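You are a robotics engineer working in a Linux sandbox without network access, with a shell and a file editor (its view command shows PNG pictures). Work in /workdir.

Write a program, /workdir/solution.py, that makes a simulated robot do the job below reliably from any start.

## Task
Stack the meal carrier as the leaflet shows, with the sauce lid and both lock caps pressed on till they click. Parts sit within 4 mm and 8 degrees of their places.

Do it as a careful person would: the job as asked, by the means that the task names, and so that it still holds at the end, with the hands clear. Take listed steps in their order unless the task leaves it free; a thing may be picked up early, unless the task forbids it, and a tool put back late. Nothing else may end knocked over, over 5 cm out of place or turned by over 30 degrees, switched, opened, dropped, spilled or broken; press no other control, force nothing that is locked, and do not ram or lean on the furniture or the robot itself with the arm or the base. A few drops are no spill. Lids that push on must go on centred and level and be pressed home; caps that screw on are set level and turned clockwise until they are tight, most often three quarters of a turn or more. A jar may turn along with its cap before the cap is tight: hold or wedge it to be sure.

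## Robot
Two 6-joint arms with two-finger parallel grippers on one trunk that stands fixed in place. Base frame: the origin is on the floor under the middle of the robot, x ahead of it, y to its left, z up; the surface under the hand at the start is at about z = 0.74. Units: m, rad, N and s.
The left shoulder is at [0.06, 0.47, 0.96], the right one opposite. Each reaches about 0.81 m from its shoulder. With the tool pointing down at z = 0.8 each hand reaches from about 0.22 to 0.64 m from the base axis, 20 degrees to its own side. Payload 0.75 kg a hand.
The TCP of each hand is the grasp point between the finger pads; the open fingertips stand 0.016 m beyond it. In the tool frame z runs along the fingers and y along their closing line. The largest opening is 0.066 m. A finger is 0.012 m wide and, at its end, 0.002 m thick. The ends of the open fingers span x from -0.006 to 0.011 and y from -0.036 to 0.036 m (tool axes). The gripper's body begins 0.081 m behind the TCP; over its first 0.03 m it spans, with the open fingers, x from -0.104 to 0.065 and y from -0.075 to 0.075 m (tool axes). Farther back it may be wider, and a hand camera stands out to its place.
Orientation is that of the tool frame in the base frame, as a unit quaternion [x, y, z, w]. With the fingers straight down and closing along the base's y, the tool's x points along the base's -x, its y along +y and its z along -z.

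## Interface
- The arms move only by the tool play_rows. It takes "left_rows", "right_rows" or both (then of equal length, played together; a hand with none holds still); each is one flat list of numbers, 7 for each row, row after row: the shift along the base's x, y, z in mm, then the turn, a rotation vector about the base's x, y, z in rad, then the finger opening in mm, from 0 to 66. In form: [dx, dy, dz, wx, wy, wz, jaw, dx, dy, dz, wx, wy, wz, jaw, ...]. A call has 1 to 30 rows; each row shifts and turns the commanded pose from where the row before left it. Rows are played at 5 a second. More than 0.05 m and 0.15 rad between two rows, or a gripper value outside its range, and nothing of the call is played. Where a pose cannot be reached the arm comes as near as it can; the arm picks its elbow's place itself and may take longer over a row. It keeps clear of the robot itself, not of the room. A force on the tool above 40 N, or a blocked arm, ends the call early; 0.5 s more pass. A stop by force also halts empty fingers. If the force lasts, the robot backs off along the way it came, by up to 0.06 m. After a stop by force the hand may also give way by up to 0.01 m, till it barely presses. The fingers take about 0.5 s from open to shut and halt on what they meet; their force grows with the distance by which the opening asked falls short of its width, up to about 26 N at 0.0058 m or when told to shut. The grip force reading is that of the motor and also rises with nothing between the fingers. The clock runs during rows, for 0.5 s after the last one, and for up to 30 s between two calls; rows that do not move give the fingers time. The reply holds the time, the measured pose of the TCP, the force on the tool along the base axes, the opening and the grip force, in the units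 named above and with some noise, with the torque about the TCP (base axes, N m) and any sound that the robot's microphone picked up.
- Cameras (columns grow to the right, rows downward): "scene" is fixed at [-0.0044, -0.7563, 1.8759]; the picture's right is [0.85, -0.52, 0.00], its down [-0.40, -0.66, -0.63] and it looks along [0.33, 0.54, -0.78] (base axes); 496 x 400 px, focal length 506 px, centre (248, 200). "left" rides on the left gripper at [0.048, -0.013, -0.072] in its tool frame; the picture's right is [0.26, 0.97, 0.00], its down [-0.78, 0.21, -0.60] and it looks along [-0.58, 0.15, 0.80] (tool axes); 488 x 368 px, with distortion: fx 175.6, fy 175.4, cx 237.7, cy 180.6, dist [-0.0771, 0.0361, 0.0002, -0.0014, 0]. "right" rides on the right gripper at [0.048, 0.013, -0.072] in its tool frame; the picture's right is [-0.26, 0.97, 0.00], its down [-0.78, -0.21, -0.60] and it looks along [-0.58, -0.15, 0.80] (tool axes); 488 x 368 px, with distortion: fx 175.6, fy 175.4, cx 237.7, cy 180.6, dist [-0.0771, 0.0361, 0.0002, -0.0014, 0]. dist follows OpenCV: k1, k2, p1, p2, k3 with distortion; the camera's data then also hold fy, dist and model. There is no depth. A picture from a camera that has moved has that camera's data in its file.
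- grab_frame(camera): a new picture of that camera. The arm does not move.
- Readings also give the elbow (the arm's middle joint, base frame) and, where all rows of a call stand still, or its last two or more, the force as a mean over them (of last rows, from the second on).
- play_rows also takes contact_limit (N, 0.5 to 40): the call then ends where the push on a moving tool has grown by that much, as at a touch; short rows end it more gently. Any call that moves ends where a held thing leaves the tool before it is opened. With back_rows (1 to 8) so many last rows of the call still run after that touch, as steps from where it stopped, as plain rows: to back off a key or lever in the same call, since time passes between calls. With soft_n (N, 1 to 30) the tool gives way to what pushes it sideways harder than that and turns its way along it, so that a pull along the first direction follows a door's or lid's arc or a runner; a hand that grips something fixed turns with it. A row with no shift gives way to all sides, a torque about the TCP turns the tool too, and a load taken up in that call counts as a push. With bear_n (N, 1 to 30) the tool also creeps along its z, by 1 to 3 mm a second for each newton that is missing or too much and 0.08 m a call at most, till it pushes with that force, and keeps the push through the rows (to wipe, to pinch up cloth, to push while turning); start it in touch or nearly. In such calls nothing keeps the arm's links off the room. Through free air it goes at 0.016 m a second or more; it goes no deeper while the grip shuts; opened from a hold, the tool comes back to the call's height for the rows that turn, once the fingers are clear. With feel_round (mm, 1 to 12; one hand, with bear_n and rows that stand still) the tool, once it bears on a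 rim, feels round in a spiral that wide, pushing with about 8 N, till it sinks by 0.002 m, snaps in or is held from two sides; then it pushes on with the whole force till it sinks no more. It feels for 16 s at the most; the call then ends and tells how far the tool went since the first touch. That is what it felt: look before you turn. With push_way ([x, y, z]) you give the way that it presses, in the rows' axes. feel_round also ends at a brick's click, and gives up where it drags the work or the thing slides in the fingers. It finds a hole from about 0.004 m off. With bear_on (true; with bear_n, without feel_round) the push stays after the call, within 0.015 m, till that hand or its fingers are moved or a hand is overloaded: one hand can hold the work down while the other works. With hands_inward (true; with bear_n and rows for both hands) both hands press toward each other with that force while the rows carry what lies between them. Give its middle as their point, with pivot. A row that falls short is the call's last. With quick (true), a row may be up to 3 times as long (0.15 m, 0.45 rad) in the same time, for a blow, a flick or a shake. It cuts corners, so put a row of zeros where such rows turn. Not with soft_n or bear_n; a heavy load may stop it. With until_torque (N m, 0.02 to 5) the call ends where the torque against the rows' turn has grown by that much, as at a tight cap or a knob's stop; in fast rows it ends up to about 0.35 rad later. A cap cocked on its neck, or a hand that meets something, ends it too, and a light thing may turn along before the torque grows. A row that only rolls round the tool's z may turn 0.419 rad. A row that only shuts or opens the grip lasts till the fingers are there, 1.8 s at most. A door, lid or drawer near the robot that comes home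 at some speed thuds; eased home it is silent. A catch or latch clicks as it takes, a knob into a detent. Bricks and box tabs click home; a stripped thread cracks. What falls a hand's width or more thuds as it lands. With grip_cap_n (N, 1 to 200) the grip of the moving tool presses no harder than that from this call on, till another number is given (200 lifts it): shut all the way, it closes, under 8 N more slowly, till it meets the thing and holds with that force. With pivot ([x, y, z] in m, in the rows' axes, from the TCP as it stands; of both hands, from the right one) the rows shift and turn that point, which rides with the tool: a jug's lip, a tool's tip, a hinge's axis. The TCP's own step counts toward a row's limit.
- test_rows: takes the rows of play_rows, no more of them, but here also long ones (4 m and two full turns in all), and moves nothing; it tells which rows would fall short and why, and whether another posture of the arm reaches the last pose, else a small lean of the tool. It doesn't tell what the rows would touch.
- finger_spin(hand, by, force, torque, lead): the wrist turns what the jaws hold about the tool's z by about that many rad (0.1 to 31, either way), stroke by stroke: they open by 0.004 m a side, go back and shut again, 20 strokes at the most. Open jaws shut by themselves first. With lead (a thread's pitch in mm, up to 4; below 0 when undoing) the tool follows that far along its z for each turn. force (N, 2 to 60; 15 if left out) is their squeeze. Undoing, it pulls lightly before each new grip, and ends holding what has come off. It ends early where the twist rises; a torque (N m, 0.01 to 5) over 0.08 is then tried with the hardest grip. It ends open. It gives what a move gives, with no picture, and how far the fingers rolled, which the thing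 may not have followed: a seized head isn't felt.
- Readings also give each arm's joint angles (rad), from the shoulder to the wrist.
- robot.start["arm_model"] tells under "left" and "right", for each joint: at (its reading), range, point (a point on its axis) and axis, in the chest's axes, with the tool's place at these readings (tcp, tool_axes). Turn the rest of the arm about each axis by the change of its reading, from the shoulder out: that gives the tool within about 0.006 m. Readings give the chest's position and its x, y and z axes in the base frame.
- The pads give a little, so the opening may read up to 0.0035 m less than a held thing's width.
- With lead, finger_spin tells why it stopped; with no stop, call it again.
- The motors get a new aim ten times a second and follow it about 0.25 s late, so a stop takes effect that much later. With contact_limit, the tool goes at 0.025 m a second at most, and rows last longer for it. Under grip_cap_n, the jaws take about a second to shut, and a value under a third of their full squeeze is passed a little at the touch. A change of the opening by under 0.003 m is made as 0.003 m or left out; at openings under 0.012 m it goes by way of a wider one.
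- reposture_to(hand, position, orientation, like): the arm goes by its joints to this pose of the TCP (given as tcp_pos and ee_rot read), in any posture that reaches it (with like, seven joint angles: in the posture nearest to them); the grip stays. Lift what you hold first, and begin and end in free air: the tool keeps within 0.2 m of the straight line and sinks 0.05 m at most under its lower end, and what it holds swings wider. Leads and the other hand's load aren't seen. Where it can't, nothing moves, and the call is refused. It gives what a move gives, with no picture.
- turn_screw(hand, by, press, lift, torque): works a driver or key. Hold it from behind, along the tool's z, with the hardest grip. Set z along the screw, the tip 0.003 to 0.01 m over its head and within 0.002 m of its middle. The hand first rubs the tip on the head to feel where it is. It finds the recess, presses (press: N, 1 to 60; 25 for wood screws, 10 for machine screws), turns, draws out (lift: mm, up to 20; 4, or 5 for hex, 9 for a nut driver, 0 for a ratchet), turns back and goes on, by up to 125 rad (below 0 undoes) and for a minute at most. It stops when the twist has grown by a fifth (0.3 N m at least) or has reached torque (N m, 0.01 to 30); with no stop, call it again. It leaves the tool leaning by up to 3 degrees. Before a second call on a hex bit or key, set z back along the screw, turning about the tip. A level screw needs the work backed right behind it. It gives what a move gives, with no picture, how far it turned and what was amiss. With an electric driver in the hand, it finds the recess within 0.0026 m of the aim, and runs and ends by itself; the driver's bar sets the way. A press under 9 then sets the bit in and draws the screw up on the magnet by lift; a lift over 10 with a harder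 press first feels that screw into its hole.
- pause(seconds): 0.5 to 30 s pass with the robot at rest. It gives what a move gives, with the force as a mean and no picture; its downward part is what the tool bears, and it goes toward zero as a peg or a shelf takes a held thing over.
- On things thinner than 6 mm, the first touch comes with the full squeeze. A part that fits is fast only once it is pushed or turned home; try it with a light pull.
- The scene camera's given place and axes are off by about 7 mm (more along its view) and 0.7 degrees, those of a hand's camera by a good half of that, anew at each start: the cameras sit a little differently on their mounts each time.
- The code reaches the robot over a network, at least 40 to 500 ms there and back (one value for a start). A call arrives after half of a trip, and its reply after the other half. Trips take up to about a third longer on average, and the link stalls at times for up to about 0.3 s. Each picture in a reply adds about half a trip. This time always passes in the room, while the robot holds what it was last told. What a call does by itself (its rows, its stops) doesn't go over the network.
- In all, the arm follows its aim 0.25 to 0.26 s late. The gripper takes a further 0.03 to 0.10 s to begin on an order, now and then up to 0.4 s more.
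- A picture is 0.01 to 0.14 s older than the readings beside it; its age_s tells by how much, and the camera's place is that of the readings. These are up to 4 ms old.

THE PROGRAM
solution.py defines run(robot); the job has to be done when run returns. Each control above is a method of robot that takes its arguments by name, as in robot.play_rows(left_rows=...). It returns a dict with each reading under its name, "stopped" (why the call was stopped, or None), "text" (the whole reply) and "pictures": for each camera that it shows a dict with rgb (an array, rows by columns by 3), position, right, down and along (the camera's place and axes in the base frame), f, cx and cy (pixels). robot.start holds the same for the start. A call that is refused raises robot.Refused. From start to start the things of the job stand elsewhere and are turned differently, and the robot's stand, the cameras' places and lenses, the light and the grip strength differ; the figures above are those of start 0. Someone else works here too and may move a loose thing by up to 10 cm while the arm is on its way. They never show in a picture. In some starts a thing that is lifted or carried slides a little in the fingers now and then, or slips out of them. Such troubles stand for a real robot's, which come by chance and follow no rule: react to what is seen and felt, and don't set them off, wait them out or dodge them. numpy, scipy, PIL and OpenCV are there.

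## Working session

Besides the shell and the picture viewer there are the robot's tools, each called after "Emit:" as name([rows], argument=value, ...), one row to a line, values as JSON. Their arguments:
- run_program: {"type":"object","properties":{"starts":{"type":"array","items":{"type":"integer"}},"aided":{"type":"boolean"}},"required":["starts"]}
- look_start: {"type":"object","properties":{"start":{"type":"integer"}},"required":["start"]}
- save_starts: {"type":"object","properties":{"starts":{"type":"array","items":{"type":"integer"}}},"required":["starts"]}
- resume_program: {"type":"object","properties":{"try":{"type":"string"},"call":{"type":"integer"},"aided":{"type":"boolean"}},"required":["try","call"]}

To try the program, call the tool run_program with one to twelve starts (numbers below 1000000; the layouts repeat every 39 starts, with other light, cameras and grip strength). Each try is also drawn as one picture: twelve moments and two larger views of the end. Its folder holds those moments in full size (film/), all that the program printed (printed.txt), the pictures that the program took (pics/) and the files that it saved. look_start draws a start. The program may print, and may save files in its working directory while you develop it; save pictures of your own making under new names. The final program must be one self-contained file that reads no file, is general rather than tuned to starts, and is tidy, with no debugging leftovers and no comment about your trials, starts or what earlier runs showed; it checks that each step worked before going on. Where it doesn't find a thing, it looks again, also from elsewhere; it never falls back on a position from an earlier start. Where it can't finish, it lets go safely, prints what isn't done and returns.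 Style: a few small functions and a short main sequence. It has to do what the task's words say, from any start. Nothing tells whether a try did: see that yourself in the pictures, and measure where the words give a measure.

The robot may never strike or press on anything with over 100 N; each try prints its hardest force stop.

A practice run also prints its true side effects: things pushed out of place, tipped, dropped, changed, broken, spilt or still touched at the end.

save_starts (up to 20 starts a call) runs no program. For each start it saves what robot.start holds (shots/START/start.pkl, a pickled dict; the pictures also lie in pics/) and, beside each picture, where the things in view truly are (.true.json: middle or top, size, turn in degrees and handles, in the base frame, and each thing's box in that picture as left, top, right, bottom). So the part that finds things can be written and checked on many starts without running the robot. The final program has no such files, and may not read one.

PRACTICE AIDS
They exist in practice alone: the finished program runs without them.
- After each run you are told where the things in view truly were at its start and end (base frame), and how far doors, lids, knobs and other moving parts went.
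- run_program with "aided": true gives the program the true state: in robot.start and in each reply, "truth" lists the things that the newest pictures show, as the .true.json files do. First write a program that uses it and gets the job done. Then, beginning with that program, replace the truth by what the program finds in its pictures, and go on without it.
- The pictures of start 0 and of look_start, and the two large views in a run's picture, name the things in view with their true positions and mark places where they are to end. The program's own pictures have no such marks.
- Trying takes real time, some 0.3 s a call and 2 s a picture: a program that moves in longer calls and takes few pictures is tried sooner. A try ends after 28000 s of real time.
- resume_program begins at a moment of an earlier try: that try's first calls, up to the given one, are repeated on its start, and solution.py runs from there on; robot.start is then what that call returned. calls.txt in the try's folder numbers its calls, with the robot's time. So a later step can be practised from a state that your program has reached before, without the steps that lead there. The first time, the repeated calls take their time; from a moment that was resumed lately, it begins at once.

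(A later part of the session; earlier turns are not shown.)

```bash
cd /workdir; cat src/5_world*
```

```text
# ---------------------------------------------------------------- the things on the table

Hold = namedtuple("Hold", "grips pads width opening leans")


def hold(places, tilts, width, opening, depth=4.5, leans=(0,)):
    """How to take a part. A place is where the pads meet it, `depth` mm from their tips, y being the closing line."""
    pads = shift(2.5 * MM, 0, (16 - depth) * MM)
    ways = about(2, np.array([[0], [np.pi]])) @ about(1, np.pi - np.array(tilts) * DEG) @ inv(pads)
    grips = (places[:, None] @ ways.reshape(-1, 4, 4)).reshape(-1, 4, 4)
    return Hold(grips, pads, width * MM, opening, pads @ about(0, np.array(leans) * DEG) @ inv(pads))


SLIDE = np.array([1 * DEG, 4 * DEG, 1.5 * DEG, 2 * MM, 0.4 * MM, 2 * MM])     # of a part between the pads
SEEN = 0.3                                                                    # the least share of edges borne out


class Part(Body):
    def __init__(self, belief, name, shape, radius, hold):
        super().__init__(belief, np.eye(4), np.zeros(6))
        self.name, self.shape, self.radius, self.hold = name, shape, radius, hold
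        self.known = False

    def doubt(self, tilt, yaw, side, height):
        return doubt(tilt, yaw * bool(self.shape.turns), side, height)

    def skin(self):
        return carry(self.pose(), self.shape.skin)

    def covers(self, points):
        """Which points lie over the part's outline."""
        local = carry(inv(self.pose()), points)[..., :2]
        if self.shape.turns == 1:
            return (abs(local) < abs(self.shape.skin[:, :2]).max(0)).all(-1)
        return size(local) < self.radius

    def upsets(self):
        """The bodies by which this part may have been shifted unseen, and how far."""
        if isinstance(self.parent, Linkage):
            root = adjoint(inv(self.local) @ self.hold.pads) * SLIDE * [6, 3, 4, 2.5, 3, 2.5]
            return [(self, root @ root.T)]
        if not self.parent:
            return [(self, np.diag(self.doubt(0.5, 8, 12, 0.5) ** 2))]
        return [(self, np.diag(self.doubt(5, 3, 2.5, 3) ** 2))] + self.parent.upsets()[-1:]

    def rides_on(self, other):
        return self is other or isinstance(self.parent, Part) and self.parent.rides_on(other)


class World:
    def __init__(self):
        self.belief = Belief()
        self.parts = []

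    def add(self, name, shape, radius, hold=None):
        self.parts.append(Part(self.belief, name, shape, radius * MM, hold))
        return self.parts[-1]

    def others(self, without=None):
        """The parts that have been found, but for one and whatever it carries."""
        return [part for part in self.parts if part.known and not part.rides_on(without)]

    def screens(self, without=None):
        return [(part.shape, part.pose()) for part in self.others(without)]

    def observe(self, view, part, least, suspect):
        """Match one part in the view and, if it fits, learn from it. None if too little of it is in sight."""
        view.pose, T = view.arm.camera.pose(), part.pose()
        edges, spots = view.visible(part.shape, T, self.screens() + view.screens)
        relative = inv(view.pose) @ T
        if len(edges) < 12 or view.trace(edges, relative)[3].sum() < 10:
            return None
        H = adjoint(inv(T)) @ (part.jacobian() - view.arm.camera.jacobian())
        prior = H @ self.belief.cov @ H.T + np.diag(doubt(0.2, 0.2, 0.3, 0.3) ** 2)
        match = view.fit(edges, spots, relative, prior)
        if suspect:
            wide = prior + sum(H[:, body.slot] @ cov @ H[:, body.slot].T for body, cov in part.upsets())
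            rival = view.fit(edges, spots, relative, wide)
            if rival.quality * rival.tint ** 0.3 > max(0.36, match.quality * 1.1 + 2.5 / match.weight):
                match, prior = rival, wide
                for body, cov in part.upsets():
                    self.belief.fade(body.slot, 1, cov)
        if match.quality > least:
            self.belief.learn(H, prior, match.step, match.cov)
        return match

    def update(self, view, parts, least=0.33, suspects=()):
        """Match parts in the view: first those that may have been shifted, then the largest in the picture."""
        def rank(part):
            edges = view.visible(part.shape, part.pose(), [])[0]
            return part in suspects, view.trace(edges, inv(view.pose) @ part.pose())[3].sum()

        now, view.arm.q = view.arm.q, view.q
        view.arm.settle()
        view.pose = view.arm.camera.pose()
        matches = {part: self.observe(view, part, least, part in suspects) for part in sorted(parts, key=rank)[::-1]}
        view.pose, view.arm.q = view.arm.camera.pose(), now
        return matches

    def vacant(self, part, points):
        """Which of these places on the table no other part takes up."""
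        taken = [other.covers(points) for other in self.others(part) if other.name != "board"]
        return ~np.any(taken + [points[..., 0] < (0.6 if part and part.name == "leaflet" else 0)], axis=0)

    def polish(self, shape, views, poses, sigma):
        """The best pose near the given ones, by random search over several views."""
        edges = shape.edges[::len(shape.edges) // 100 + 1]
        for scale, fineness in ((1, 3), (0.6, 1.5), (0.3, 1.5)):
            poses = poses[np.arange(240) % len(poses)]
            steps = twist(DICE.normal(size=(240, 6)) * sigma * scale)
            places = shift(*poses[:, :3, 3].T)
            poses = places @ steps @ inv(places) @ poses
            scores = sum(view.score(edges, shape.spots, inv(view.pose) @ poses, fineness) for view in views)
            poses = poses[np.argsort(-scores)[:6]]
        return poses[0]

    def rate(self, part, views, T):
        """The share of the part's outline that the views bear out at the pose T."""
        screens = self.screens(part) + [(part.shape, T)]
        support, weight = 0, 12
        for view in views:
            edges, spots = view.visible(part.shape, T, screens + view.screens)
            if len(edges) > 10:
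                match = view.fit(edges, spots, inv(view.pose) @ T, np.diag(doubt(0.3, 0.5, 0.6, 0.6) ** 2))
                support, weight = support + match.quality * match.tint * match.weight, weight + match.weight
        return support / weight

    def rests(self, part, T):
        """The ways in which the part may rest near T: poses to start from, their spread and their odds."""
        turn = 0.003 / size(part.shape.edges[:, :2]).max() / DEG
        round_about = about(2, spread(0, 2 * np.pi, 3 * DEG))
        upright = T @ round_about if part.name == "frame" else T[None]
        ring = T[:3, 3] + rim(part.radius + 0.012, 0, 0.01)
        boarded = sum(other.covers(ring).mean() for other in self.others(part) if other.name == "board")
        if boarded < 1:
            yield upright, part.doubt(0, turn, 2.5, 0), 1
        if boarded > 0.3:
            yield shift(z=0.009) @ upright, part.doubt(0, turn, 3.5, 0), 1
        if 0 < boarded < 1 and part.radius < 0.03:
            yield shift(z=0.005) @ upright, doubt(10, 0, 3, 2), 0.9
        if part.name == "lock cap":
            yield shift(z=0.0097 + 0.009 * (boarded == 1)) @ T @ round_about @ LYING, doubt(0, 5, 3, 0), 0.9

    def search(self, part, chart, count=5):
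        """The part's best pose on the chart, and its rating."""
        results = [(0, None)]
        for T in chart.candidates(part.shape, lambda cells: self.vacant(part, cells), count):
            views = [view for view in chart.views if view.covers(T)]
            for poses, sigma, odds in self.rests(part, T):
                best = self.polish(part.shape, views, poses, sigma)
                results.append((odds * self.rate(part, views, best), best))
        return max(results, key=lambda result: result[0])

    def calibrate(self, views):
        """A first calibration of both arms, on whatever pots and lids each picture shows."""
        start, parts, self.parts = self.belief.cov.copy(), self.parts, []
        for view in views:
            self.update(view, self.others(), 0.4)
            chart = Chart([view])
            for shape in (lid_shape(), pot_shape()):
                for T in chart.candidates(shape, lambda cells: self.vacant(None, cells), 4):
                    if size(T[:3, 3] - view.pose[:3, 3]) < 0.55 and self.vacant(None, T[None, :3, 3])[0]:
                        mark = self.add("mark", shape, 100)
                        mark.reset(T, doubt(0.1, 0, 15, 0.2))
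                        mark.known = True
                        match = self.update(view, [mark], 0.5)[mark]
                        mark.known = bool(match and match.quality > 0.5)
                        if not mark.known:
                            self.belief.dismiss(self.parts.pop())
        self.replay(views, start)
        while self.parts:
            self.belief.dismiss(self.parts.pop())
        self.parts = parts

    def replay(self, views, start):
        """Go through the views again, starting from the present estimates but with the first doubts."""
        self.belief.cov[:] = 0
        self.belief.cov[:len(start), :len(start)] = start
        for part in self.others():
            part.loosen(part.doubt(0.1, 3, 5, 0.2))
        for view in views:
            view.place()
            self.update(view, self.others())


LYING = about(1, 90 * DEG) @ shift(z=-0.0105)
```

```bash
cd /workdir; cat src/6_planner*
```

```text
# ---------------------------------------------------------------- finding room for the arms

SLEEVE = Tube(32, 0, 0, 300, step=16).skin
BACK = shift(z=-0.07)       # from a grip, back along the fingers
LIFT = shift(z=0.04)


def arm_skin(arm, q, hand):
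    """Points on the hand (given in the tool's frame) and on the forearm, for the joint readings q."""
    frames = arm.links(q)
    return np.concatenate([carry(frames[-1], hand), carry(frames[2], SLEEVE)], axis=-2)


def loaded_hand(arm):
    """Points on the gripper and on what it holds, in the tool's frame."""
    hand = hand_shape(round(arm.width / MM if arm.held else arm.jaw)).skin
    return np.vstack([hand, carry(arm.held.local, arm.held.shape.skin[::2])]) if arm.held else hand


class Room:
    """What an arm has to keep clear of: some points, the table, the trunk and the unseen far corner."""

    def __init__(self, clouds):
        self.tree = cKDTree(np.vstack(clouds), balanced_tree=False, compact_nodes=False)

    def gaps(self, points):
        x, y, z = np.moveaxis(points, -1, 0)
        return np.min([self.tree.query(points, distance_upper_bound=0.035)[0].clip(None, 0.035), z - TABLE,
                       np.maximum(x - 0.12, np.maximum(z - 1, abs(y) - 0.25)), np.maximum(0.72 - x, y + 0.58)], axis=0)

    def crowding(self, arm, q, opening):
        """The cost of how near things come at these postures; fingertips may come nearer than the rest."""
        hand = hand_shape(opening).skin
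        hand = hand[hand[:, 2] < 0.008]
        leeway = np.r_[np.interp(hand[:, 2], [-0.06, 0], [1, 1.7]), np.ones(len(SLEEVE))]
        gap = (self.gaps(arm_skin(arm, q, hand)) * leeway).min()
        return 8 * max(0, 1 - gap / 0.022) ** 2 if gap > 0.0065 else np.inf

    def passable(self, arm, hand, ends, gaps, margin):
        """Whether the way between two postures keeps the margin, or at least gains room away from its ends."""
        travel = size(np.diff(arm_skin(arm, np.linspace(*ends, 5), hand[::40]), axis=0)).sum(0).max()
        shares = spread(0, 1, 0.012 / (travel + 1e-9))
        need = np.minimum(gaps[0] + 0.1 * travel * shares, gaps[1] + 0.1 * travel * (1 - shares)).clip(None, margin)
        q = ends[0] + shares[:, None] * (ends[1] - ends[0])
        if arm.held:
            tilts = tilt_of(arm.links(q)[-1] @ arm.held.local)
            if tilts.max() > max(tilts[[0, -1]]) + 20 * DEG:
                return False
        return all((self.gaps(arm_skin(arm, q[i::4], hand)).min(1) > need[i::4] - 0.003).all()
                   for i in range(min(4, len(q))))

    def route(self, arm, goal, margin):
        """Postures that lead to the goal, by a lazily checked road map. None if there are none."""
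        hand, ends = loaded_hand(arm), np.array([arm.q, goal])
        gaps = self.gaps(arm_skin(arm, ends, hand)).min(1)
        if self.passable(arm, hand, ends, gaps, margin):
            return [goal]
        nodes = waypoints(arm, ends)
        room = self.gaps(arm_skin(arm, nodes, hand[::3])).min(1)
        nodes, gaps = np.vstack([ends, nodes[room > margin]]), np.r_[gaps, room[room > margin]]
        lengths, checked = size((nodes[:, None] - nodes) * [1, 1.2, 0.8, 0.4, 0.4, 0.3]) + 0.05, set()
        for _ in range(200):
            before, path = dijkstra(lengths, indices=0, return_predecessors=True)[1], [1]
            if before[1] < 0:
                return None
            while path[0]:
                path.insert(0, before[path[0]])
            for edge in zip(path, path[1:]):
                if edge not in checked and not self.passable(arm, hand, nodes[[*edge]], gaps[[*edge]], margin):
                    lengths[edge] = np.inf
                    break
                checked.add(edge)
            else:
                return list(nodes[path[1:]])
        return None


def waypoints(arm, ends, count=90):
    """Postures above, and a little beside, the direct way between two postures."""
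    T = arm.links(ends[0] + DICE.uniform(-0.5, 1.5, (600, 1)).clip(0, 1) * (ends[1] - ends[0]))[-1]
    inward = unit((arm.shoulder - T[:, :3, 3]) * [1, 1, 0]) * DICE.uniform(0, 0.15, (600, 1))
    aside = (inward + DICE.normal(0, 0.04, (600, 3))) * DICE.uniform(-0.3, 1, (600, 1)).clip(0)
    T[:, :3, 3] += aside + DICE.uniform(0, 0.27, (600, 1)) * [0, 0, 1]
    q = arm.joints(T)
    return q[np.isfinite(arm.strain(q)) & (T[:, 2, 3] < 1.12)][:count]


def cheapest(costs, extra):
    """The index with the least cost plus extra cost, where the extra is dear to work out and never negative."""
    best, least = None, np.inf
    for index in zip(*np.unravel_index(np.argsort(costs, axis=None), costs.shape)):
        if not costs[index] < least:
            break
        total = costs[index] + extra(*index)
        if total < least:
            best, least = index, total
    return best


def effort(arm, T):
    """The cost of runs of tool poses (along the last axis but two) for the arm, from its joints and its tilt."""
    q = arm.joints(T)
    unbroken = (abs(np.diff(q, axis=-2)) < 1.2).all((-1, -2))
    return np.where(unbroken, arm.strain(q).max(-1), np.inf) + (tilt_of(-T[..., 0, :, :]) / (42 * DEG)) ** 2


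Plan = namedtuple("Plan", "arm grip reach course")


def choose(arms, world, part, courses, prices=0):
    """The best arm and grip to take the part with, and the best of the courses (runs of its poses) to give it."""
    grips, leans = part.hold.grips, part.hold.leans
    takes = part.pose() @ grips[:, None] @ leans
    takes = np.stack([takes, takes @ BACK @ shift(z=0.035), takes @ BACK, LIFT @ takes], axis=2)
    puts = courses[:, None] @ grips[:, None]
    puts = np.concatenate([puts, puts[:, :, -1:] @ np.array([BACK @ shift(z=0.035), BACK])], axis=2)
    cocked = abs((part.pose() @ grips)[:, None, 2, 1]) / (4 * DEG)
    taking = np.array([effort(arm, takes) + size(turn_of(leans)) / (2 * DEG) + cocked for arm in arms])
    costs = taking.min(-1)[:, None] + np.array([effort(arm, puts) for arm in arms]) + prices
    rooms = [Room([other.skin() for other in world.others(without)]) for without in (None, part)]
    known = {}

    def crowding(a, stage, T):
        key = a, stage, (T[[0, -1]].round(3) + 0.0).tobytes()
        if key not in known:
            known[key] = rooms[stage].crowding(arms[a], arms[a].joints(T), part.hold.opening)
        return known[key]

    def extra(a, course, grip):
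        first = crowding(a, 0, takes[grip, taking[a, grip].argmin(), :3])
        return first if first == np.inf else first + crowding(a, 1, puts[course, grip])

    best = cheapest(costs, extra)
    if best is None:
        return None
    a, course, grip = best
    return Plan(arms[a], grips[grip], grips[grip] @ leans[taking[a, grip].argmin()], course)


def vantage(arm, room, points, screens, ranges, shun=None):
    """A posture in which the arm's camera sees the points, if it can from another side than the place `shun`."""
    spot = (points.min(0) + points.max(0)) / 2
    bearing, dip, distance, roll = (grid.ravel() for grid in np.meshgrid(
        np.arange(0, 360, 20) * DEG, np.array([25, 38, 51, 64, 77]) * DEG, ranges, np.array([0, 140, 180, 220]) * DEG))
    sights = shift(*spot) @ about(2, bearing) @ about(1, 90 * DEG + dip) @ shift(z=-distance)
    q = arm.joints(sights @ about(2, roll) @ about(1, 9 * DEG) @ shift(*-arm.camera.local[:3, 3]))
    costs = arm.strain(q) + ((dip - 46 * DEG) / (25 * DEG)) ** 2 + (distance - ranges[0]) / 0.06 + np.sin(roll) ** 2
    if shun is not None:
        costs += 4 * (sights[:, :3, 2] @ unit(spot - shun)).clip(0) ** 2

    def extra(i):
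        if room.gaps(arm_skin(arm, q[i], hand_shape(66).skin)).min() < 0.026:
            return np.inf
        hidden = [solid.hides(carry(inv(T), points), carry(inv(T), sights[i, None, :3, 3])[0])
                  for shape, T in screens for solid in shape.solids]
        return 5 * np.any(hidden, axis=0).mean() if hidden else 0

    best = cheapest(costs, extra)
    return None if best is None else q[best]
```

```bash
cd /workdir; cat src/7_job*
```

```text
# ---------------------------------------------------------------- looking, taking and setting down

# Right-hand poses that together show the whole table: x, y, z, bearing, tilt, roll. The first is the place of rest.
SURVEY = [(0.30, -0.44, 1.05, 10, 0, 0), (0.50, -0.50, 1.05, -10, 22, 10), (0.42, -0.36, 1.06, 15, 0, -85),
          (0.50, -0.22, 1.05, 5, 20, -10), (0.37, -0.16, 1.05, 25, 48, 0), (0.40, -0.12, 1.04, 80, 18, 0),
          (0.29, -0.14, 1.04, -10, 5, 0), (0.42, -0.38, 1.07, -15, -8, 10)]
WORKPLACE = np.array([0.325, 0.005])     # where both hands reach over the frame's rods
WORK_AREA = rim(0.135, TABLE, 0.01) + [*WORKPLACE, 0]


def survey_posture(arm, x, y, z, bearing, tilt, roll):
    return arm.joints(shift(x, y * arm.sign, z) @ about(2, bearing * arm.sign * DEG)
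                      @ about(1, np.pi - tilt * DEG) @ about(2, roll * arm.sign * DEG))


class Cell:
    """The two arms and what they know of the table."""

    def __init__(self, robot):
        self.robot, self.world = robot, World()
        self.arms = [Arm(robot, self.world.belief, side) for side in ("left", "right")]
        self.bounds = None      # corners of an area that is sure to be table

    def other(self, arm):
        return self.arms[arm is self.arms[0]]

    def room(self, arm, *clouds):
        other = self.other(arm)
        return Room([part.skin() for part in self.world.others(arm.held)]
                    + [arm_skin(other, other.q, loaded_hand(other)), *clouds])

    def move(self, arm, q):
        room = self.room(arm)
        path = np.isfinite(q).all() and (room.route(arm, q, 0.022) or room.route(arm, q, 0.008))
        if not path or not arm.follow(path):
            raise Trouble("there is no free way")

    def park(self, arm):
        q = survey_posture(arm, *SURVEY[0])
        if size(q - arm.q) > 0.15:
            self.move(arm, q)

    def grab(self, arm):
        other = self.other(arm)
        picture = self.robot.grab_frame(camera=arm.side)["pictures"][arm.side]
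        return View(arm, picture, [(hand_shape(round(other.width / MM)), other.pose())])

    def look(self, arm, part, base=None):
        """Take a picture and learn from it. Tells how well the part fits it; None if it is out of sight."""
        view = self.grab(arm)
        near = [other for other in self.world.others() if size(other.pose()[:2, 3] - part.pose()[:2, 3]) < 0.2]
        match = self.world.update(view, near, suspects=(part, base)).get(part)
        return match and match.quality

    def sweep(self, arm):
        """Pictures from all of the arm's survey poses."""
        views = []
        for place in SURVEY:
            arm.follow([survey_posture(arm, *place)])
            views.append(self.grab(arm))
        arm.follow([survey_posture(arm, *SURVEY[0])])
        return views

    def survey(self):
        """Calibrate the arms and find all parts."""
        for arm in self.arms:
            T = shift(x=-0.02, z=max(0, 1.04 - arm.pose()[2, 3])) @ arm.pose()
            wrist = T[:3, 3] - HAND * T[:3, 2] - arm.shoulder
            arm.line(shift(*wrist * min(0, 0.59 / size(wrist) - 1)) @ T, 0.03)
            arm.follow([survey_posture(arm, *SURVEY[0])])
        views = [view for arm in self.arms for view in self.sweep(arm)]
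        start = self.world.belief.cov.copy()
        self.world.calibrate(views)
        chart = Chart(views)
        for part in self.world.parts:
            if part.name != "divider":
                self.spot(part, chart, 0.15)
        self.world.replay(views, start)

    def spot(self, part, chart, least):
        """Search the chart for the part. Tells whether it is there."""
        rating, T = self.world.search(part, chart)
        if rating > least:
            part.reset(T, part.doubt(*(0.1, 2, 3, 0.3) if tilt_of(T) < 0.01 else (5, 5, 3, 3)))
            if tilt_of(T) > 1:
                part.loosen(doubt(5, 0, 0, 0))
            part.known = True
        return rating > least

    def close_views(self, part, count):
        """Pictures of the part's last place from several sides, taken with a free hand."""
        points, views = part.skin()[::20], []
        ranges = [0.15 + np.ptp(points, axis=0).max() * 0.8, 0.24, 0.33]
        arms = sorted((arm for arm in self.arms if not arm.held), key=lambda arm: size(arm.shoulder - points[0]))
        for arm in arms[:1] * count:
            self.park(self.other(arm))
            arm.jaw = 66
            q = vantage(arm, self.room(arm), points, self.world.screens(part), ranges,
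                        views[-1].pose[:3, 3] if views else None)
            if q is not None:
                self.move(arm, q)
                views.append(self.grab(arm))
                self.world.update(views[-1], self.world.others(part))
        return views

    def find(self, part):
        """Look for a part again: round its last place, then all over the table."""
        last, views = part.pose()[:2, 3], self.close_views(part, 2)
        if not self.spot(part, Chart(views, last - 0.16, last + 0.16), 0.3):
            for arm in self.arms:
                self.park(arm)
            views = [view for arm in self.arms if not arm.held for view in self.sweep(arm)]
            if not self.spot(part, Chart(views), 0.2):
                raise Trouble("it is nowhere to be seen")
        for view in views:
            self.world.update(view, [part])

    def approach(self, arm, part, reach):
        """Bring the open fingers round the part in stages, looking at each."""
        self.move(arm, arm.joints(part.pose() @ reach @ BACK))
        part.loosen(part.doubt(0.3, 2, 3, 0.3))
        for back, onward in ((0.07, 0.032), (0.032, 0.002), (0.002, None)):
            quality = self.look(arm, part)
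            off = size((inv(arm.pose()) @ part.pose() @ reach)[:3, 3] - [0, 0, back])
            if quality is not None and quality < SEEN or off > 0.007 + 0.2 * back:
                arm.line(arm.pose() @ BACK @ shift(z=back), 0.025)
                raise Trouble("it is not where it was")
            if onward:
                arm.line(part.pose() @ reach @ shift(z=-onward), contact_limit=20)
        arm.home_in(part.pose() @ reach, 0.0011)

    def pick(self, part, plan):
        arm, hold = plan.arm, part.hold
        self.park(self.other(arm))
        arm.jaw = hold.opening
        self.approach(arm, part, plan.reach)
        arm.grip(0)
        if not max(0.0007, hold.width - 0.005) < arm.width < hold.width + 0.003:
            self.withdraw(arm, hold.opening)
            raise Trouble("the fingers missed it")
        slip = inv(hold.pads) @ inv(arm.pose()) @ part.pose() @ plan.grip @ hold.pads
        slip = pose(slip[:3, 3] * [1, 0, 1], turn_of(slip) * [0, 1, 0])
        part.reset(arm.pose() @ hold.pads @ slip @ inv(plan.grip @ hold.pads),
                   SLIDE * [1.5, 0.5, 3 if part.shape.turns else 1, 0.6, 1, 0.6], arm, plan.grip @ hold.pads)
        arm.held = part

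    def lift(self, arm):
        arm.line(LIFT @ arm.pose(), 0.01)
        if (self.look(arm, arm.held) or 0) < SEEN:
            raise Trouble("it is not held as it should be")

    def withdraw(self, arm, opening):
        arm.grip(opening)
        arm.line(arm.pose() @ BACK, 0.025)

    def release(self, arm, T, sigma, base=None):
        """Let go of what the arm holds; it is taken to come to rest at T."""
        part, arm.held = arm.held, None
        part.reset(T, sigma, base)
        self.withdraw(arm, part.hold.opening)

    def set_down(self, arm, reserved=WORK_AREA):
        """Leave the held part at a free place on the table, clear of the reserved points."""
        part, room = arm.held, self.room(arm)
        spots, prices = free_spots(self, part, reserved)
        tools = spots @ inv(part.local)
        tools = np.stack([LIFT @ tools, tools, tools @ BACK], axis=1)
        best = cheapest(prices + effort(arm, tools), lambda i: room.crowding(arm, arm.joints(tools[i]), part.hold.opening))
        if best is None:
            raise Trouble("there is no place to set it down")
        self.move(arm, arm.joints(tools[best][0]))
        self.look(arm, part)
        arm.line(spots[best] @ inv(part.local), 0.01, contact_limit=20)
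        arm.press(spots[best] @ inv(part.local), 1)
        self.release(arm, spots[best], part.doubt(0.1, 4, 4, 0.2))
        if (self.look(arm, part) or 0) < SEEN:
            self.find(part)

    def put_aside(self, part, reserved=WORK_AREA):
        """Take a part to a free place on the table where it is easy to pick up."""
        spots, prices = free_spots(self, part, reserved)
        plan = choose(self.arms, self.world, part, np.stack([LIFT @ spots, spots], axis=1), prices[:, None])
        if not plan:
            raise Trouble("it cannot be reached")
        self.pick(part, plan)
        self.lift(plan.arm)
        self.set_down(plan.arm, reserved)


def free_spots(cell, part, reserved):
    """The best poses in which to leave a part on the table, and their prices."""
    taken = cKDTree(np.vstack([other.skin() for other in cell.world.others(part)] + [reserved])[:, :2])
    low, high = np.maximum(cell.bounds[0] + 0.04, [0.25, -0.46]), np.minimum(cell.bounds[1] - 0.04, [0.62, 0.55])
    places = np.array(corners(spread(low[0], high[0], 0.02), spread(low[1], high[1], 0.02), [TABLE]))
    places = places[size(places[:, :2] - WORKPLACE) > 0.135]
    yaws = np.arange(0, 180, 30 if part.shape.turns else 180) * DEG
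    spots = (shift(*places.T)[:, None] @ about(2, yaws)).reshape(-1, 4, 4)
    outline = part.shape.skin[::len(part.shape.skin) // 80 + 1]
    gaps = taken.query(carry(spots, outline)[..., :2], distance_upper_bound=0.07)[0].min(1).clip(None, 0.07)
    reach = np.min([size(spots[:, :2, 3] - arm.shoulder[:2]) for arm in cell.arms], axis=0)
    prices = 10 * (1 - gaps / 0.07) ** 2 + ((reach - 0.42) / 0.15) ** 2 + 3 * size(spots[:, :2, 3] - part.pose()[:2, 3])
    best = [i for i in np.argsort(prices)[:60] if gaps[i] > 0.01]
    if part.shape.turns:
        return np.concatenate([spots[best], spots[best] @ about(2, np.pi)]), np.tile(prices[best], 2)
    spots, prices = spots[best[::4]], prices[best[::4]]
    turns = about(2, np.arange(0, 360, 20) * DEG)
    options = [(spots[:, None] @ turns, prices)]
    if part.name == "lock cap" and tilt_of(part.pose()) > 1:
        homeward = np.array([min((arm.shoulder - T[:3, 3] for arm in cell.arms), key=size) for T in spots])
        lying = shift(z=0.0097) @ spots @ about(2, np.arctan2(homeward[:, 1], homeward[:, 0])) @ LYING
        options.append((lying[:, None] @ turns, prices + 12))
    return (np.concatenate([T.reshape(-1, 4, 4) for T, _ in options]),
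            np.concatenate([np.repeat(price, len(turns)) for _, price in options]))
```

```bash
cd /workdir; cat src/8_task*; cat build.sh; cat dev/tail.py; cat dev/plan.py
```

```text
# ---------------------------------------------------------------- the frame

ROD, ROD_TOP = 0.071, 0.938


def off_workplace(T):
    """How far frame poses lie from the workplace, as a share of what is allowed."""
    return size((T[..., :2, 3] - WORKPLACE) / [0.04, 0.04])


def drags(frame):
    """Courses on which the frame trails behind one of its rods to the workplace, and which rod leads (0 or 1)."""
    courses, rods = [], []
    for rod in (0, 1):
        start = frame.pose() @ about(2, rod * np.pi)
        grip = (start @ shift(x=ROD))[:3, 3]
        ways = np.array(corners(spread(0.22, 0.44, 0.015), spread(-0.12, 0.12, 0.015), [grip[2]])) - grip
        ways = ways[:, None] * np.linspace(0, 1, 7)[:, None]
        heading = np.arctan2(ways[:, -1:, 1], ways[:, -1:, 0])
        skew = 2 * np.arctan(np.tan((yaw_of(start) - heading) / 2) * np.exp(-size(ways) / 0.16))
        T = shift(*np.moveaxis(grip + ways, -1, 0)) @ about(2, heading + skew) @ shift(x=-ROD) @ about(2, rod * np.pi)
        courses.append(T[(off_workplace(T[:, -1]) < 0.6) & (abs(skew[:, 0]) < 125 * DEG)])
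        rods += [rod] * len(courses[-1])
    return np.concatenate(courses), np.array(rods)


def blockers(world, frame, course):
    """The parts in the way of the frame on a course, and the ground that it needs."""
    foot = frame.shape.skin[frame.shape.skin[:, 2] < 0.001][::5]
    ground = carry(course, foot).reshape(-1, 3)
    tree = cKDTree(ground[:, :2])
    return [part for part in world.others(frame)
            if part.hold and tree.query(part.skin()[::5, :2], distance_upper_bound=0.02)[0].min() < 0.02], ground


def bring_frame(cell, frame):
    """One step toward having the frame at the workplace: clear a part out of its way, or drag it there."""
    courses, rods = drags(frame)
    prices = np.array([3 * len(blockers(cell.world, frame, course)[0]) for course in courses]) + 3 * off_workplace(courses[:, -1])
    on_rod = frame.hold.grips[:, 0, 3] < 0
    plan = choose(cell.arms, cell.world, frame, courses, np.where(rods[:, None] == on_rod, prices[:, None], np.inf))
    if not plan:
        raise Trouble("its rods cannot be reached")
    arm, course = plan.arm, courses[plan.course]
    parts, ground = blockers(cell.world, frame, course)
    if parts:
        return attempt(cell, parts[0], cell.put_aside, np.vstack([ground, WORK_AREA]))
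    cell.pick(frame, plan)
    for T in course:
        arm.line(shift(z=0.016) @ T @ plan.grip, 0.012, touching=True, rest=0)
    arm.line(course[-1] @ plan.grip, 0.008, touching=True)
    cell.release(arm, course[-1], frame.doubt(0.1, 10, 10, 0.2))
    cell.find(frame)


# ---------------------------------------------------------------- stacking

Seat = namedtuple("Seat", "base local entry snaps")


def seat(base, height, entry, x=0, yaw=0, snaps=False):
    """A part's place on another, and from how far above it is lowered in; in mm and degrees."""
    return Seat(base, shift(x * MM, 0, height * MM) @ about(2, yaw * DEG), entry * MM, snaps)


def hover(seat):
    """How far above its seat a part is clear of the rods."""
    return max(seat.entry + 0.015, ROD_TOP + 0.007 - (seat.base.pose() @ seat.local)[2, 3])


def astray(part, T, tilt):
    """Whether the part is away from the pose T."""
    error = inv(T) @ part.pose()
    yaw = np.sin(yaw_of(error)) * bool(part.shape.turns)
    return size(error[:2, 3]) > 0.004 or abs(error[2, 3]) > 0.0035 or tilt_of(error) > tilt * DEG or abs(yaw) > 0.1


def inspect(cell, part, base, *arms):
    """Look at a held part and at what it goes on; both may have shifted."""
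    part.loosen(SLIDE * 0.6, inv(part.local) @ part.hold.pads)
    for other in cell.world.others():
        if base.rides_on(other):
            other.loosen(other.doubt(0.1, 0.4, 0.4, 0.1) * (1 if other.parent else 2))
    return max(cell.look(arm, part, base) or 0 for arm in arms)


def post_watcher(cell, arm, part, tool, seat):
    """Bring the other hand's camera to where it sees the part go in, out of the working arm's way."""
    watcher, hand = cell.other(arm), loaded_hand(arm)
    poses = np.array([tool(height) for height in spread(0, hover(seat), 0.04)] + [tool(0) @ BACK])
    postures = arm.joints(poses)
    swept = arm_skin(arm, postures[np.isfinite(postures).all(1)], hand).reshape(-1, 3)
    points = carry(tool(seat.entry - 0.01) @ part.local, part.shape.edges[::4, :3])
    screens = [(hand_shape(round(arm.width / MM)), tool(seat.entry))]
    screens += [(other.shape, other.pose()) for other in cell.world.others(part) if other.pose()[2, 3] > 0.743]
    watcher.jaw = 66
    q = vantage(watcher, cell.room(watcher, swept), points, screens, [0.17, 0.2, 0.23, 0.27],
                (tool(seat.entry) @ arm.camera.local)[:3, 3])
    if q is not None:
        cell.move(watcher, q)
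    return watcher


def insert(cell, arm, part, seat):
    """Lower the held part into its seat, watched from two sides, and press it home if it snaps."""
    def goal(height):
        return shift(z=height) @ seat.base.pose() @ seat.local

    def tool(height):
        return goal(height) @ inv(part.local)

    cell.move(arm, arm.joints(tool(hover(seat))))
    if inspect(cell, part, seat.base, arm) < SEEN:
        raise Trouble("it is not held as it should be")
    watcher = post_watcher(cell, arm, part, tool, seat)
    arm.line(tool(hover(seat)))
    depth = seat.entry - 0.026 if seat.entry > 0.04 else 0
    for _ in range(4):
        arm.line(tool(seat.entry), contact_limit=22)
        inspect(cell, part, seat.base, arm, watcher)
        arm.home_in(tool(seat.entry), 0.0006)
        arm.heard = ""
        arm.line(tool(depth + 0.002), 0.005, touching=True, contact_limit=22)
        arm.press(tool(depth), 2)
        inspect(cell, part, seat.base, arm, watcher)
        if "snap" not in arm.heard and astray(part, goal(depth), 10):
            continue
        if depth:
            arm.line(tool(0.003), 0.01, touching=True, contact_limit=22)
            arm.press(tool(0), 2)
        for force in (7, 10, 13, 16):
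            if seat.snaps and "snap" not in arm.heard:
                arm.press(tool(0), force)
        if not seat.snaps or "snap" in arm.heard:
            arm.press(tool(0), 0)
            cell.release(arm, goal(0), part.doubt(2, 2, 1.5, 1.5), seat.base)
            return watcher
    arm.line(tool(hover(seat)))
    raise Trouble("it does not go in")


def stack(cell, part, seat):
    """Take a part to its seat, by way of a handier place if need be, and check that it sits there."""
    turns = about(2, np.arange(0, 360, 180 if part.shape.turns else 15) * DEG)
    seats = seat.base.pose() @ seat.local @ turns
    courses = shift(z=np.array([hover(seat), seat.entry, 0])) @ seats[:, None]
    if tilt_of(part.pose()) > 5 * DEG:
        cell.find(part)
    for moves_left in range(3, -1, -1):
        plan = tilt_of(part.pose()) < 5 * DEG and choose(cell.arms, cell.world, part, courses)
        if plan:
            break
        if not moves_left:
            raise Trouble("no grip suits its place")
        cell.put_aside(part)
    cell.pick(part, plan)
    cell.lift(plan.arm)
    seat = seat._replace(local=seat.local @ turns[plan.course])
    watcher = insert(cell, plan.arm, part, seat)
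    seen = max(cell.look(arm, part) or 0 for arm in (plan.arm, watcher))
    if not seat.snaps and (seen < 0.25 or astray(part, seat.base.pose() @ seat.local, 4)):
        raise Trouble("it does not sit right")


def attempt(cell, part, action, *arguments):
    """Try an action on a part a few times, finding the part again after each mishap."""
    for tries_left in range(3, -1, -1):
        try:
            return action(part, *arguments)
        except Trouble as trouble:
            print(f"{part.name}: {trouble}")
            if not tries_left:
                raise
            for arm in cell.arms:
                if arm.held:
                    cell.set_down(arm)
                elif arm.jaw == 0:
                    cell.withdraw(arm, part.hold.opening)
            cell.find(part)


def all_round(height):
    return shift(z=height * MM) @ about(2, np.arange(0, 180, 15) * DEG)


def list_parts(world):
    """Enter the parts, those that are easiest to find first. Gives the frame and the leaflet's steps."""
    leaning = (0, *(sign * tilt for tilt in (15, 25, 33, 40, 46) for sign in (-1, 1)))
    world.add("leaflet", leaflet_shape(), 0)
    pots = []
    for colour in ("blue", "yellow", "red"):
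        bearings = np.array([20, 32] if colour == "blue" else [5, 18, 32])
        walls = about(2, np.r_[bearings, -bearings, 180 + bearings, 180 - bearings] * DEG) @ shift(0, 0.0563, 0.0395)
        pots.append(world.add(colour + " pot", pot_shape(colour), 60, hold(walls, (-25, -12, 0, 12, 25), 3, 26)))
    blue, yellow, red = pots
    lids = [world.add("lid", lid_shape(), 60, hold(all_round(11), leaning, 18, 44)) for _ in pots]
    rods = np.concatenate([shift(x) @ all_round(125) for x in (ROD, -ROD)])
    frame = world.add("frame", frame_shape(), 62, hold(rods, (45, 60), 4, 44, depth=34))
    board = world.add("board", divider_shape(board_shape(), 50, 9), 0)
    divider = world.add("divider", divider_shape(), 5, hold(shift(np.array([-0.015, 0, 0.015]), 0, 0.0255), leaning[:7],
                                                             3, 26, leans=(0, -7, 7, -14, 14, -21, 21)))
    handle = world.add("handle", handle_shape(), 15, hold(shift(z=[0.0352]), leaning, 17, 44, depth=9))
    tub = world.add("sauce tub", puck_shape(20, 28, "yellow").circle(18, 28), 22, hold(all_round(19), leaning, 39, 62))
    sauce_lid = world.add("sauce lid", puck_shape(23.4, 9.4, "green"), 25, hold(all_round(7.5), leaning, 46, 66))
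    caps = [world.add("lock cap", cap_shape(), 15, hold(all_round(13.5), leaning + (-55, 55, -70, 70, -90, 90, -110, 110, -130, 130), 19, 44)) for _ in range(2)]
    return frame, board, [
        (blue, seat(frame, 5, 163)), (divider, seat(blue, 3, 57, yaw=90)), (lids[0], seat(blue, 41, 20)),
        (yellow, seat(frame, 62, 106)), (tub, seat(yellow, 3, 13)), (sauce_lid, seat(tub, 22.4, 10, snaps=True)),
        (lids[1], seat(yellow, 41, 20)), (red, seat(frame, 119, 49)), (lids[2], seat(red, 41, 20)),
        (handle, seat(frame, 176, 29)),
        (caps[0], seat(frame, 185, 18, x=71, snaps=True)), (caps[1], seat(frame, 185, 18, x=-71, snaps=True))]


def run(robot):
    cell = Cell(robot)
    frame, board, steps = list_parts(cell.world)
    cell.survey()
    divider = steps[1][0]
    board.shape, divider.known = board_shape(), True
    divider.reset(board.pose() @ shift(0, 0.05, 0.009), divider.doubt(0.5, 0.5, 1, 0.2), board)
    outlines = np.vstack([part.skin() for part in cell.world.others() if part.name != "leaflet"])[:, :2]
    cell.bounds = outlines.min(0), outlines.max(0)
    try:
        for _ in range(8):
            if off_workplace(frame.pose()) > 1:
                attempt(cell, frame, functools.partial(bring_frame, cell))
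        for part, place in steps:
            attempt(cell, part, functools.partial(stack, cell), place)
        for arm in cell.arms:
            cell.park(arm)
    except Trouble as trouble:
        print("Not done:", trouble)
#!/bin/sh
cd /workdir
if [ "$1" = final ]; then cat src/[0-9]_*.py > solution.py; else cat src/[0-9]_*.py dev/tail.py > solution.py; fi
python -c "import solution"


# ---- development logging (not part of the final file)
import pickle, time, traceback
_NAMES={'blue pot':'blue carrier pot','yellow pot':'yellow carrier pot','red pot':'red carrier pot','lid':'carrier lid','frame':'carrier frame','handle':'carrier handle','leaflet':'meal carrier leaflet','board':'drying board','divider':'pot divider'}
_LOG=[];_TXT=[];_S={'n':0,'clock':0,'truth':[],'cell':None}
def _say(*a): _TXT.append('%4d %6.1f '%(_S['n'],_S['clock'])+' '.join(str(x) for x in a))
def _f(v,k=1000,n=1): return '['+' '.join('%.*f'%(n,x*k) for x in np.ravel(v))+']'
class _Spy:
    def __init__(s,r): s.r=r;s.start=r.start;s.Refused=r.Refused
    def __getattr__(s,name):
        def call(**k):
            _S['n']+=1;d=getattr(s.r,name)(**k);_S['clock']=d.get('clock',_S['clock'])
            e={a:b for a,b in d.items() if a!='pictures'}
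            if d.get('pictures'):
                e['pictures']={c:{a:b for a,b in p.items() if a!='rgb'} for c,p in d['pictures'].items()};_S['truth']=d.get('truth') or []
            _LOG.append(('call',_S['n'],name,k,e))
            if d.get('stopped') or d.get('heard') or 'out of reach' in d.get('text',''): _say('   *',name,'stopped:',d.get('stopped'),'heard:',d.get('heard'),'OOR' if 'out of reach' in d.get('text','') else '')
            return d
        return call
def _snap(cell):
    B=cell.world.belief.bodies;ix=lambda b:B.index(b) if b is not None else None
    out=[]
    for b in B:
        d={k:(v.copy() if isinstance(v,np.ndarray) else v) for k,v in b.__dict__.items() if isinstance(v,(np.ndarray,float,int,bool,str))}
        for k in('parent','held'):
            if hasattr(b,k): d[k]=('ref',ix(getattr(b,k)))
        out.append(d)
    return cell.world.belief.cov.copy(),out
def _err(p):
    c=[t for t in _S['truth'] if t['name']==_NAMES.get(p.name,p.name)]
    if not c: return None
    X=p.pose();m=carry(X,(p.shape.skin.min(0)+p.shape.skin.max(0))[None]/2)[0]
    t=min(c,key=lambda t:size(m-t['centre']))
    return m-t['centre'],((yaw_of(X)/DEG-t['yaw']+90)%180-90 if p.shape.turns else 0),t
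def _tell(p):
    e=_err(p)
    if e is None: return '%s z%.0f t%.0f'%(p.name,p.pose()[2,3]*1000,tilt_of(p.pose())/DEG)
    return '%s err%s y%.1f t%.0f/%d true%s foot%.0f'%(p.name,_f(e[0]),e[1],tilt_of(p.pose())/DEG,e[2]['tilt'],_f(e[2]['centre'][:2],n=0),e[2]['foot_top_z'][0]*1000)
def _wrap(owner,name,before=None,after=None):
    f=owner[name] if isinstance(owner,dict) else getattr(owner,name)
    def g(*a,**k):
        if before: before(*a,**k)
        r=f(*a,**k)
        if after: after(r,*a,**k)
        return r
    owner.__setitem__(name,g) if isinstance(owner,dict) else setattr(owner,name,g)
_M={}
def _keep(r,w,view,parts,*a,**k): _M.clear();_M.update(r)
_wrap(World,'update',after=_keep)
def _look0(cell,arm,part,*a,**k): _LOG.append(('snap',_S['n']+1,arm.side,cell.world.belief.bodies.index(part),_snap(cell)));_S['was']=part.pose()
def _look1(r,cell,arm,part,*a,**k):
    m=_M.get(part);base=_S.get('base')
    _say('  look',arm.side[0],'q%.2f w%.0f'%(m.quality,m.weight) if m else 'unseen','moved',_f(part.pose()[:3,3]-_S['was'][:3,3]),_tell(part),
         *(['|','q%.2f'%_M[base].quality if _M.get(base) else 'unseen',_tell(base)] if base is not None and base is not part else []))
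_wrap(Cell,'look',_look0,_look1)
_wrap(Cell,'survey',after=lambda r,c:_say('survey',' | '.join('%s %s'%(p.name,_f(p.pose()[:3,3],n=0)) for p in c.world.others())))
_wrap(World,'search',after=lambda r,w,p,*a,**k:_say('  search',p.name,'%.2f'%r[0],r[1] is not None and _f(r[1][:3,3],n=0)))
_wrap(Cell,'pick',lambda c,p,plan:_say('pick',p.name,plan.arm.side,'tilt %.0f'%(tilt_of(-p.pose()@plan.reach)/DEG)),lambda r,c,p,plan:_say('  width %.1f'%(plan.arm.width*1000)))
_wrap(Cell,'find',lambda c,p,*a,**k:_say('find',p.name))
_wrap(Cell,'put_aside',lambda c,p,*a:(_S.update(base=None),_say('aside',p.name)))
_wrap(globals(),'stack',lambda c,p,s:(_S.update(base=s.base),_say('STACK',p.name)))
_wrap(Cell,'release',lambda c,arm,*a,**k:_say('  release'))
def _home(r,arm,T,*a,**k): _say('  home',_f(T[:3,3]-arm.pose()[:3,3]),_f(turn_of(T@inv(arm.pose())),1/DEG))
_wrap(Arm,'home_in',after=_home)
_wrap(Arm,'press',after=lambda r,arm,T,f,*a,**k:_say('  press',f,_f(T[:3,3]-arm.pose()[:3,3]),_f(turn_of(T@inv(arm.pose())),1/DEG)))
_wrap(Cell,'__init__',after=lambda r,c,*a:_S.update(cell=c))
_print=print
def print(*a): _say('!!',*a);_print(*a)
_run=run
def run(robot):
    t=time.process_time()
    try: _run(_Spy(robot))
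    except Exception: print(traceback.format_exc()[-700:])
    _say('end cpu %.0f'%(time.process_time()-t))
    open('log.txt','w').write('\n'.join(_TXT)+'\n');pickle.dump(_LOG,open('log.pkl','wb'))
"""planner test: ideal arms, perfect sight"""
from lib import *
NAMES={'blue pot':'blue carrier pot','yellow pot':'yellow carrier pot','red pot':'red carrier pot','lid':'carrier lid','frame':'carrier frame','handle':'carrier handle','leaflet':'meal carrier leaflet','board':'drying board','divider':'pot divider'}
import json
def layout(i): return json.load(open('/workdir/data/truth.json'))[str(i)]
class Robot:
    Refused=KeyError
    def __init__(s,i):
        s.start=pickle.load(open(f'/workdir/shots/{i}/start.pkl','rb'));s.d=dict(s.start);s.L={k:Linkage(Belief(),k) for k in('left','right')};s.P={};s.clock=0;s.pics=0
        for k,a in s.L.items(): a.read(s.d);s.P[k]=a.links(a.q-SAG)[-1]
    def play_rows(s,contact_limit=None,**kw):
        s.d=dict(s.d,stopped=None,text='',heard='snap');s.clock+=.9
        for k,a in s.L.items():
            if k+'_rows' in kw:
                T=s.P[k]
                for r in np.reshape(kw[k+'_rows'],(-1,7)):
                    assert size(r[:3])<50 and size(r[3:6])<.15,r
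                    p=T[:3,3]+r[:3]/1000;T=pose(turn=r[3:6])@T;T[:3,3]=p;s.clock+=max(.2,size(r[:3])/25*bool(contact_limit))
                    q=a.joints(T);assert np.isfinite(q).all();a.q=a.q+0;a.q=np.clip(a.q,q+SAG-FRICTION,q+SAG+FRICTION)
                s.P[k]=T;s.d[k+'_joint angles']=np.insert(a.q,2,0);s.d[k+'_tcp_pos']=a.pose()[:3,3];s.d[k+'_grip_width']=r[6]/1000 or s.want
        return s.d
def test(i,verbose=0):
    T=layout(i);rb=Robot(i);out=[];t0=time.time()
    def survey(cell):
        for arm in cell.arms: arm.follow([survey_posture(arm,*SURVEY[0])])
        left=list(T)
        for p in cell.world.parts:
            c=[t for t in left if t['name']==NAMES.get(p.name,p.name)]
            if c:
                t=c[0];left.remove(t);X=true_pose(t)
                if t['tilt']>80: X=shift(*t['centre'])@about(2,t['yaw']*DEG)@LYING
                elif t['tilt']: X=shift(z=.006)@X
            elif p.name=='board': X=true_pose([t for t in T if 'div' in t['name']][0])@shift(0,-.05,-.009)
            elif p.name=='leaflet': X=shift(max(.76,max(t['centre'][0] for t in T if abs(t['centre'][1])<.25)+.17),.05,.74)@about(2,-np.pi/2)
            else: X=shift(.3,-.55-.06*len(out),.74);out.append('MISSING '+p.name)
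            p.reset(X,np.zeros(6));p.known=True
    def look(cell,arm,part,base=None): rb.pics+=1;return 1
    pick0,aside0=ORIG
    def pick(cell,part,plan):
        rb.want=part.hold.width;X=part.pose()@plan.reach
        out.append('%s:%s%d%s'%(part.name.split()[-1][:3] if 'sauce' not in part.name else 's'+part.name[6],plan.arm.side[0],tilt_of(-X)/DEG+.5,'' if np.allclose(plan.grip,plan.reach) else '~%d'%(size(turn_of(inv(plan.grip)@plan.reach))/DEG+.5)));pick0(cell,part,plan)
    def aside(cell,part,*r): out.append('(');aside0(cell,part,*r);out.append(')')
    Cell.survey,Cell.look,Cell.find,Cell.pick,Cell.put_aside=survey,look,lambda c,p:0,pick,aside
    import lib;lib.print=lambda *a:out.append('!!'+' '.join(map(str,a)))
    try: run(rb)
    except Exception as e:
        if verbose: raise
        out.append('CRASH '+repr(e))
    print(i,' '.join(out),'sim %d pics %d cpu %d'%(rb.clock,rb.pics,time.time()-t0),flush=True)
ORIG=Cell.pick,Cell.put_aside
if __name__=='__main__':
    for i in eval(sys.argv[1]): test(i,len(sys.argv)>2)
```

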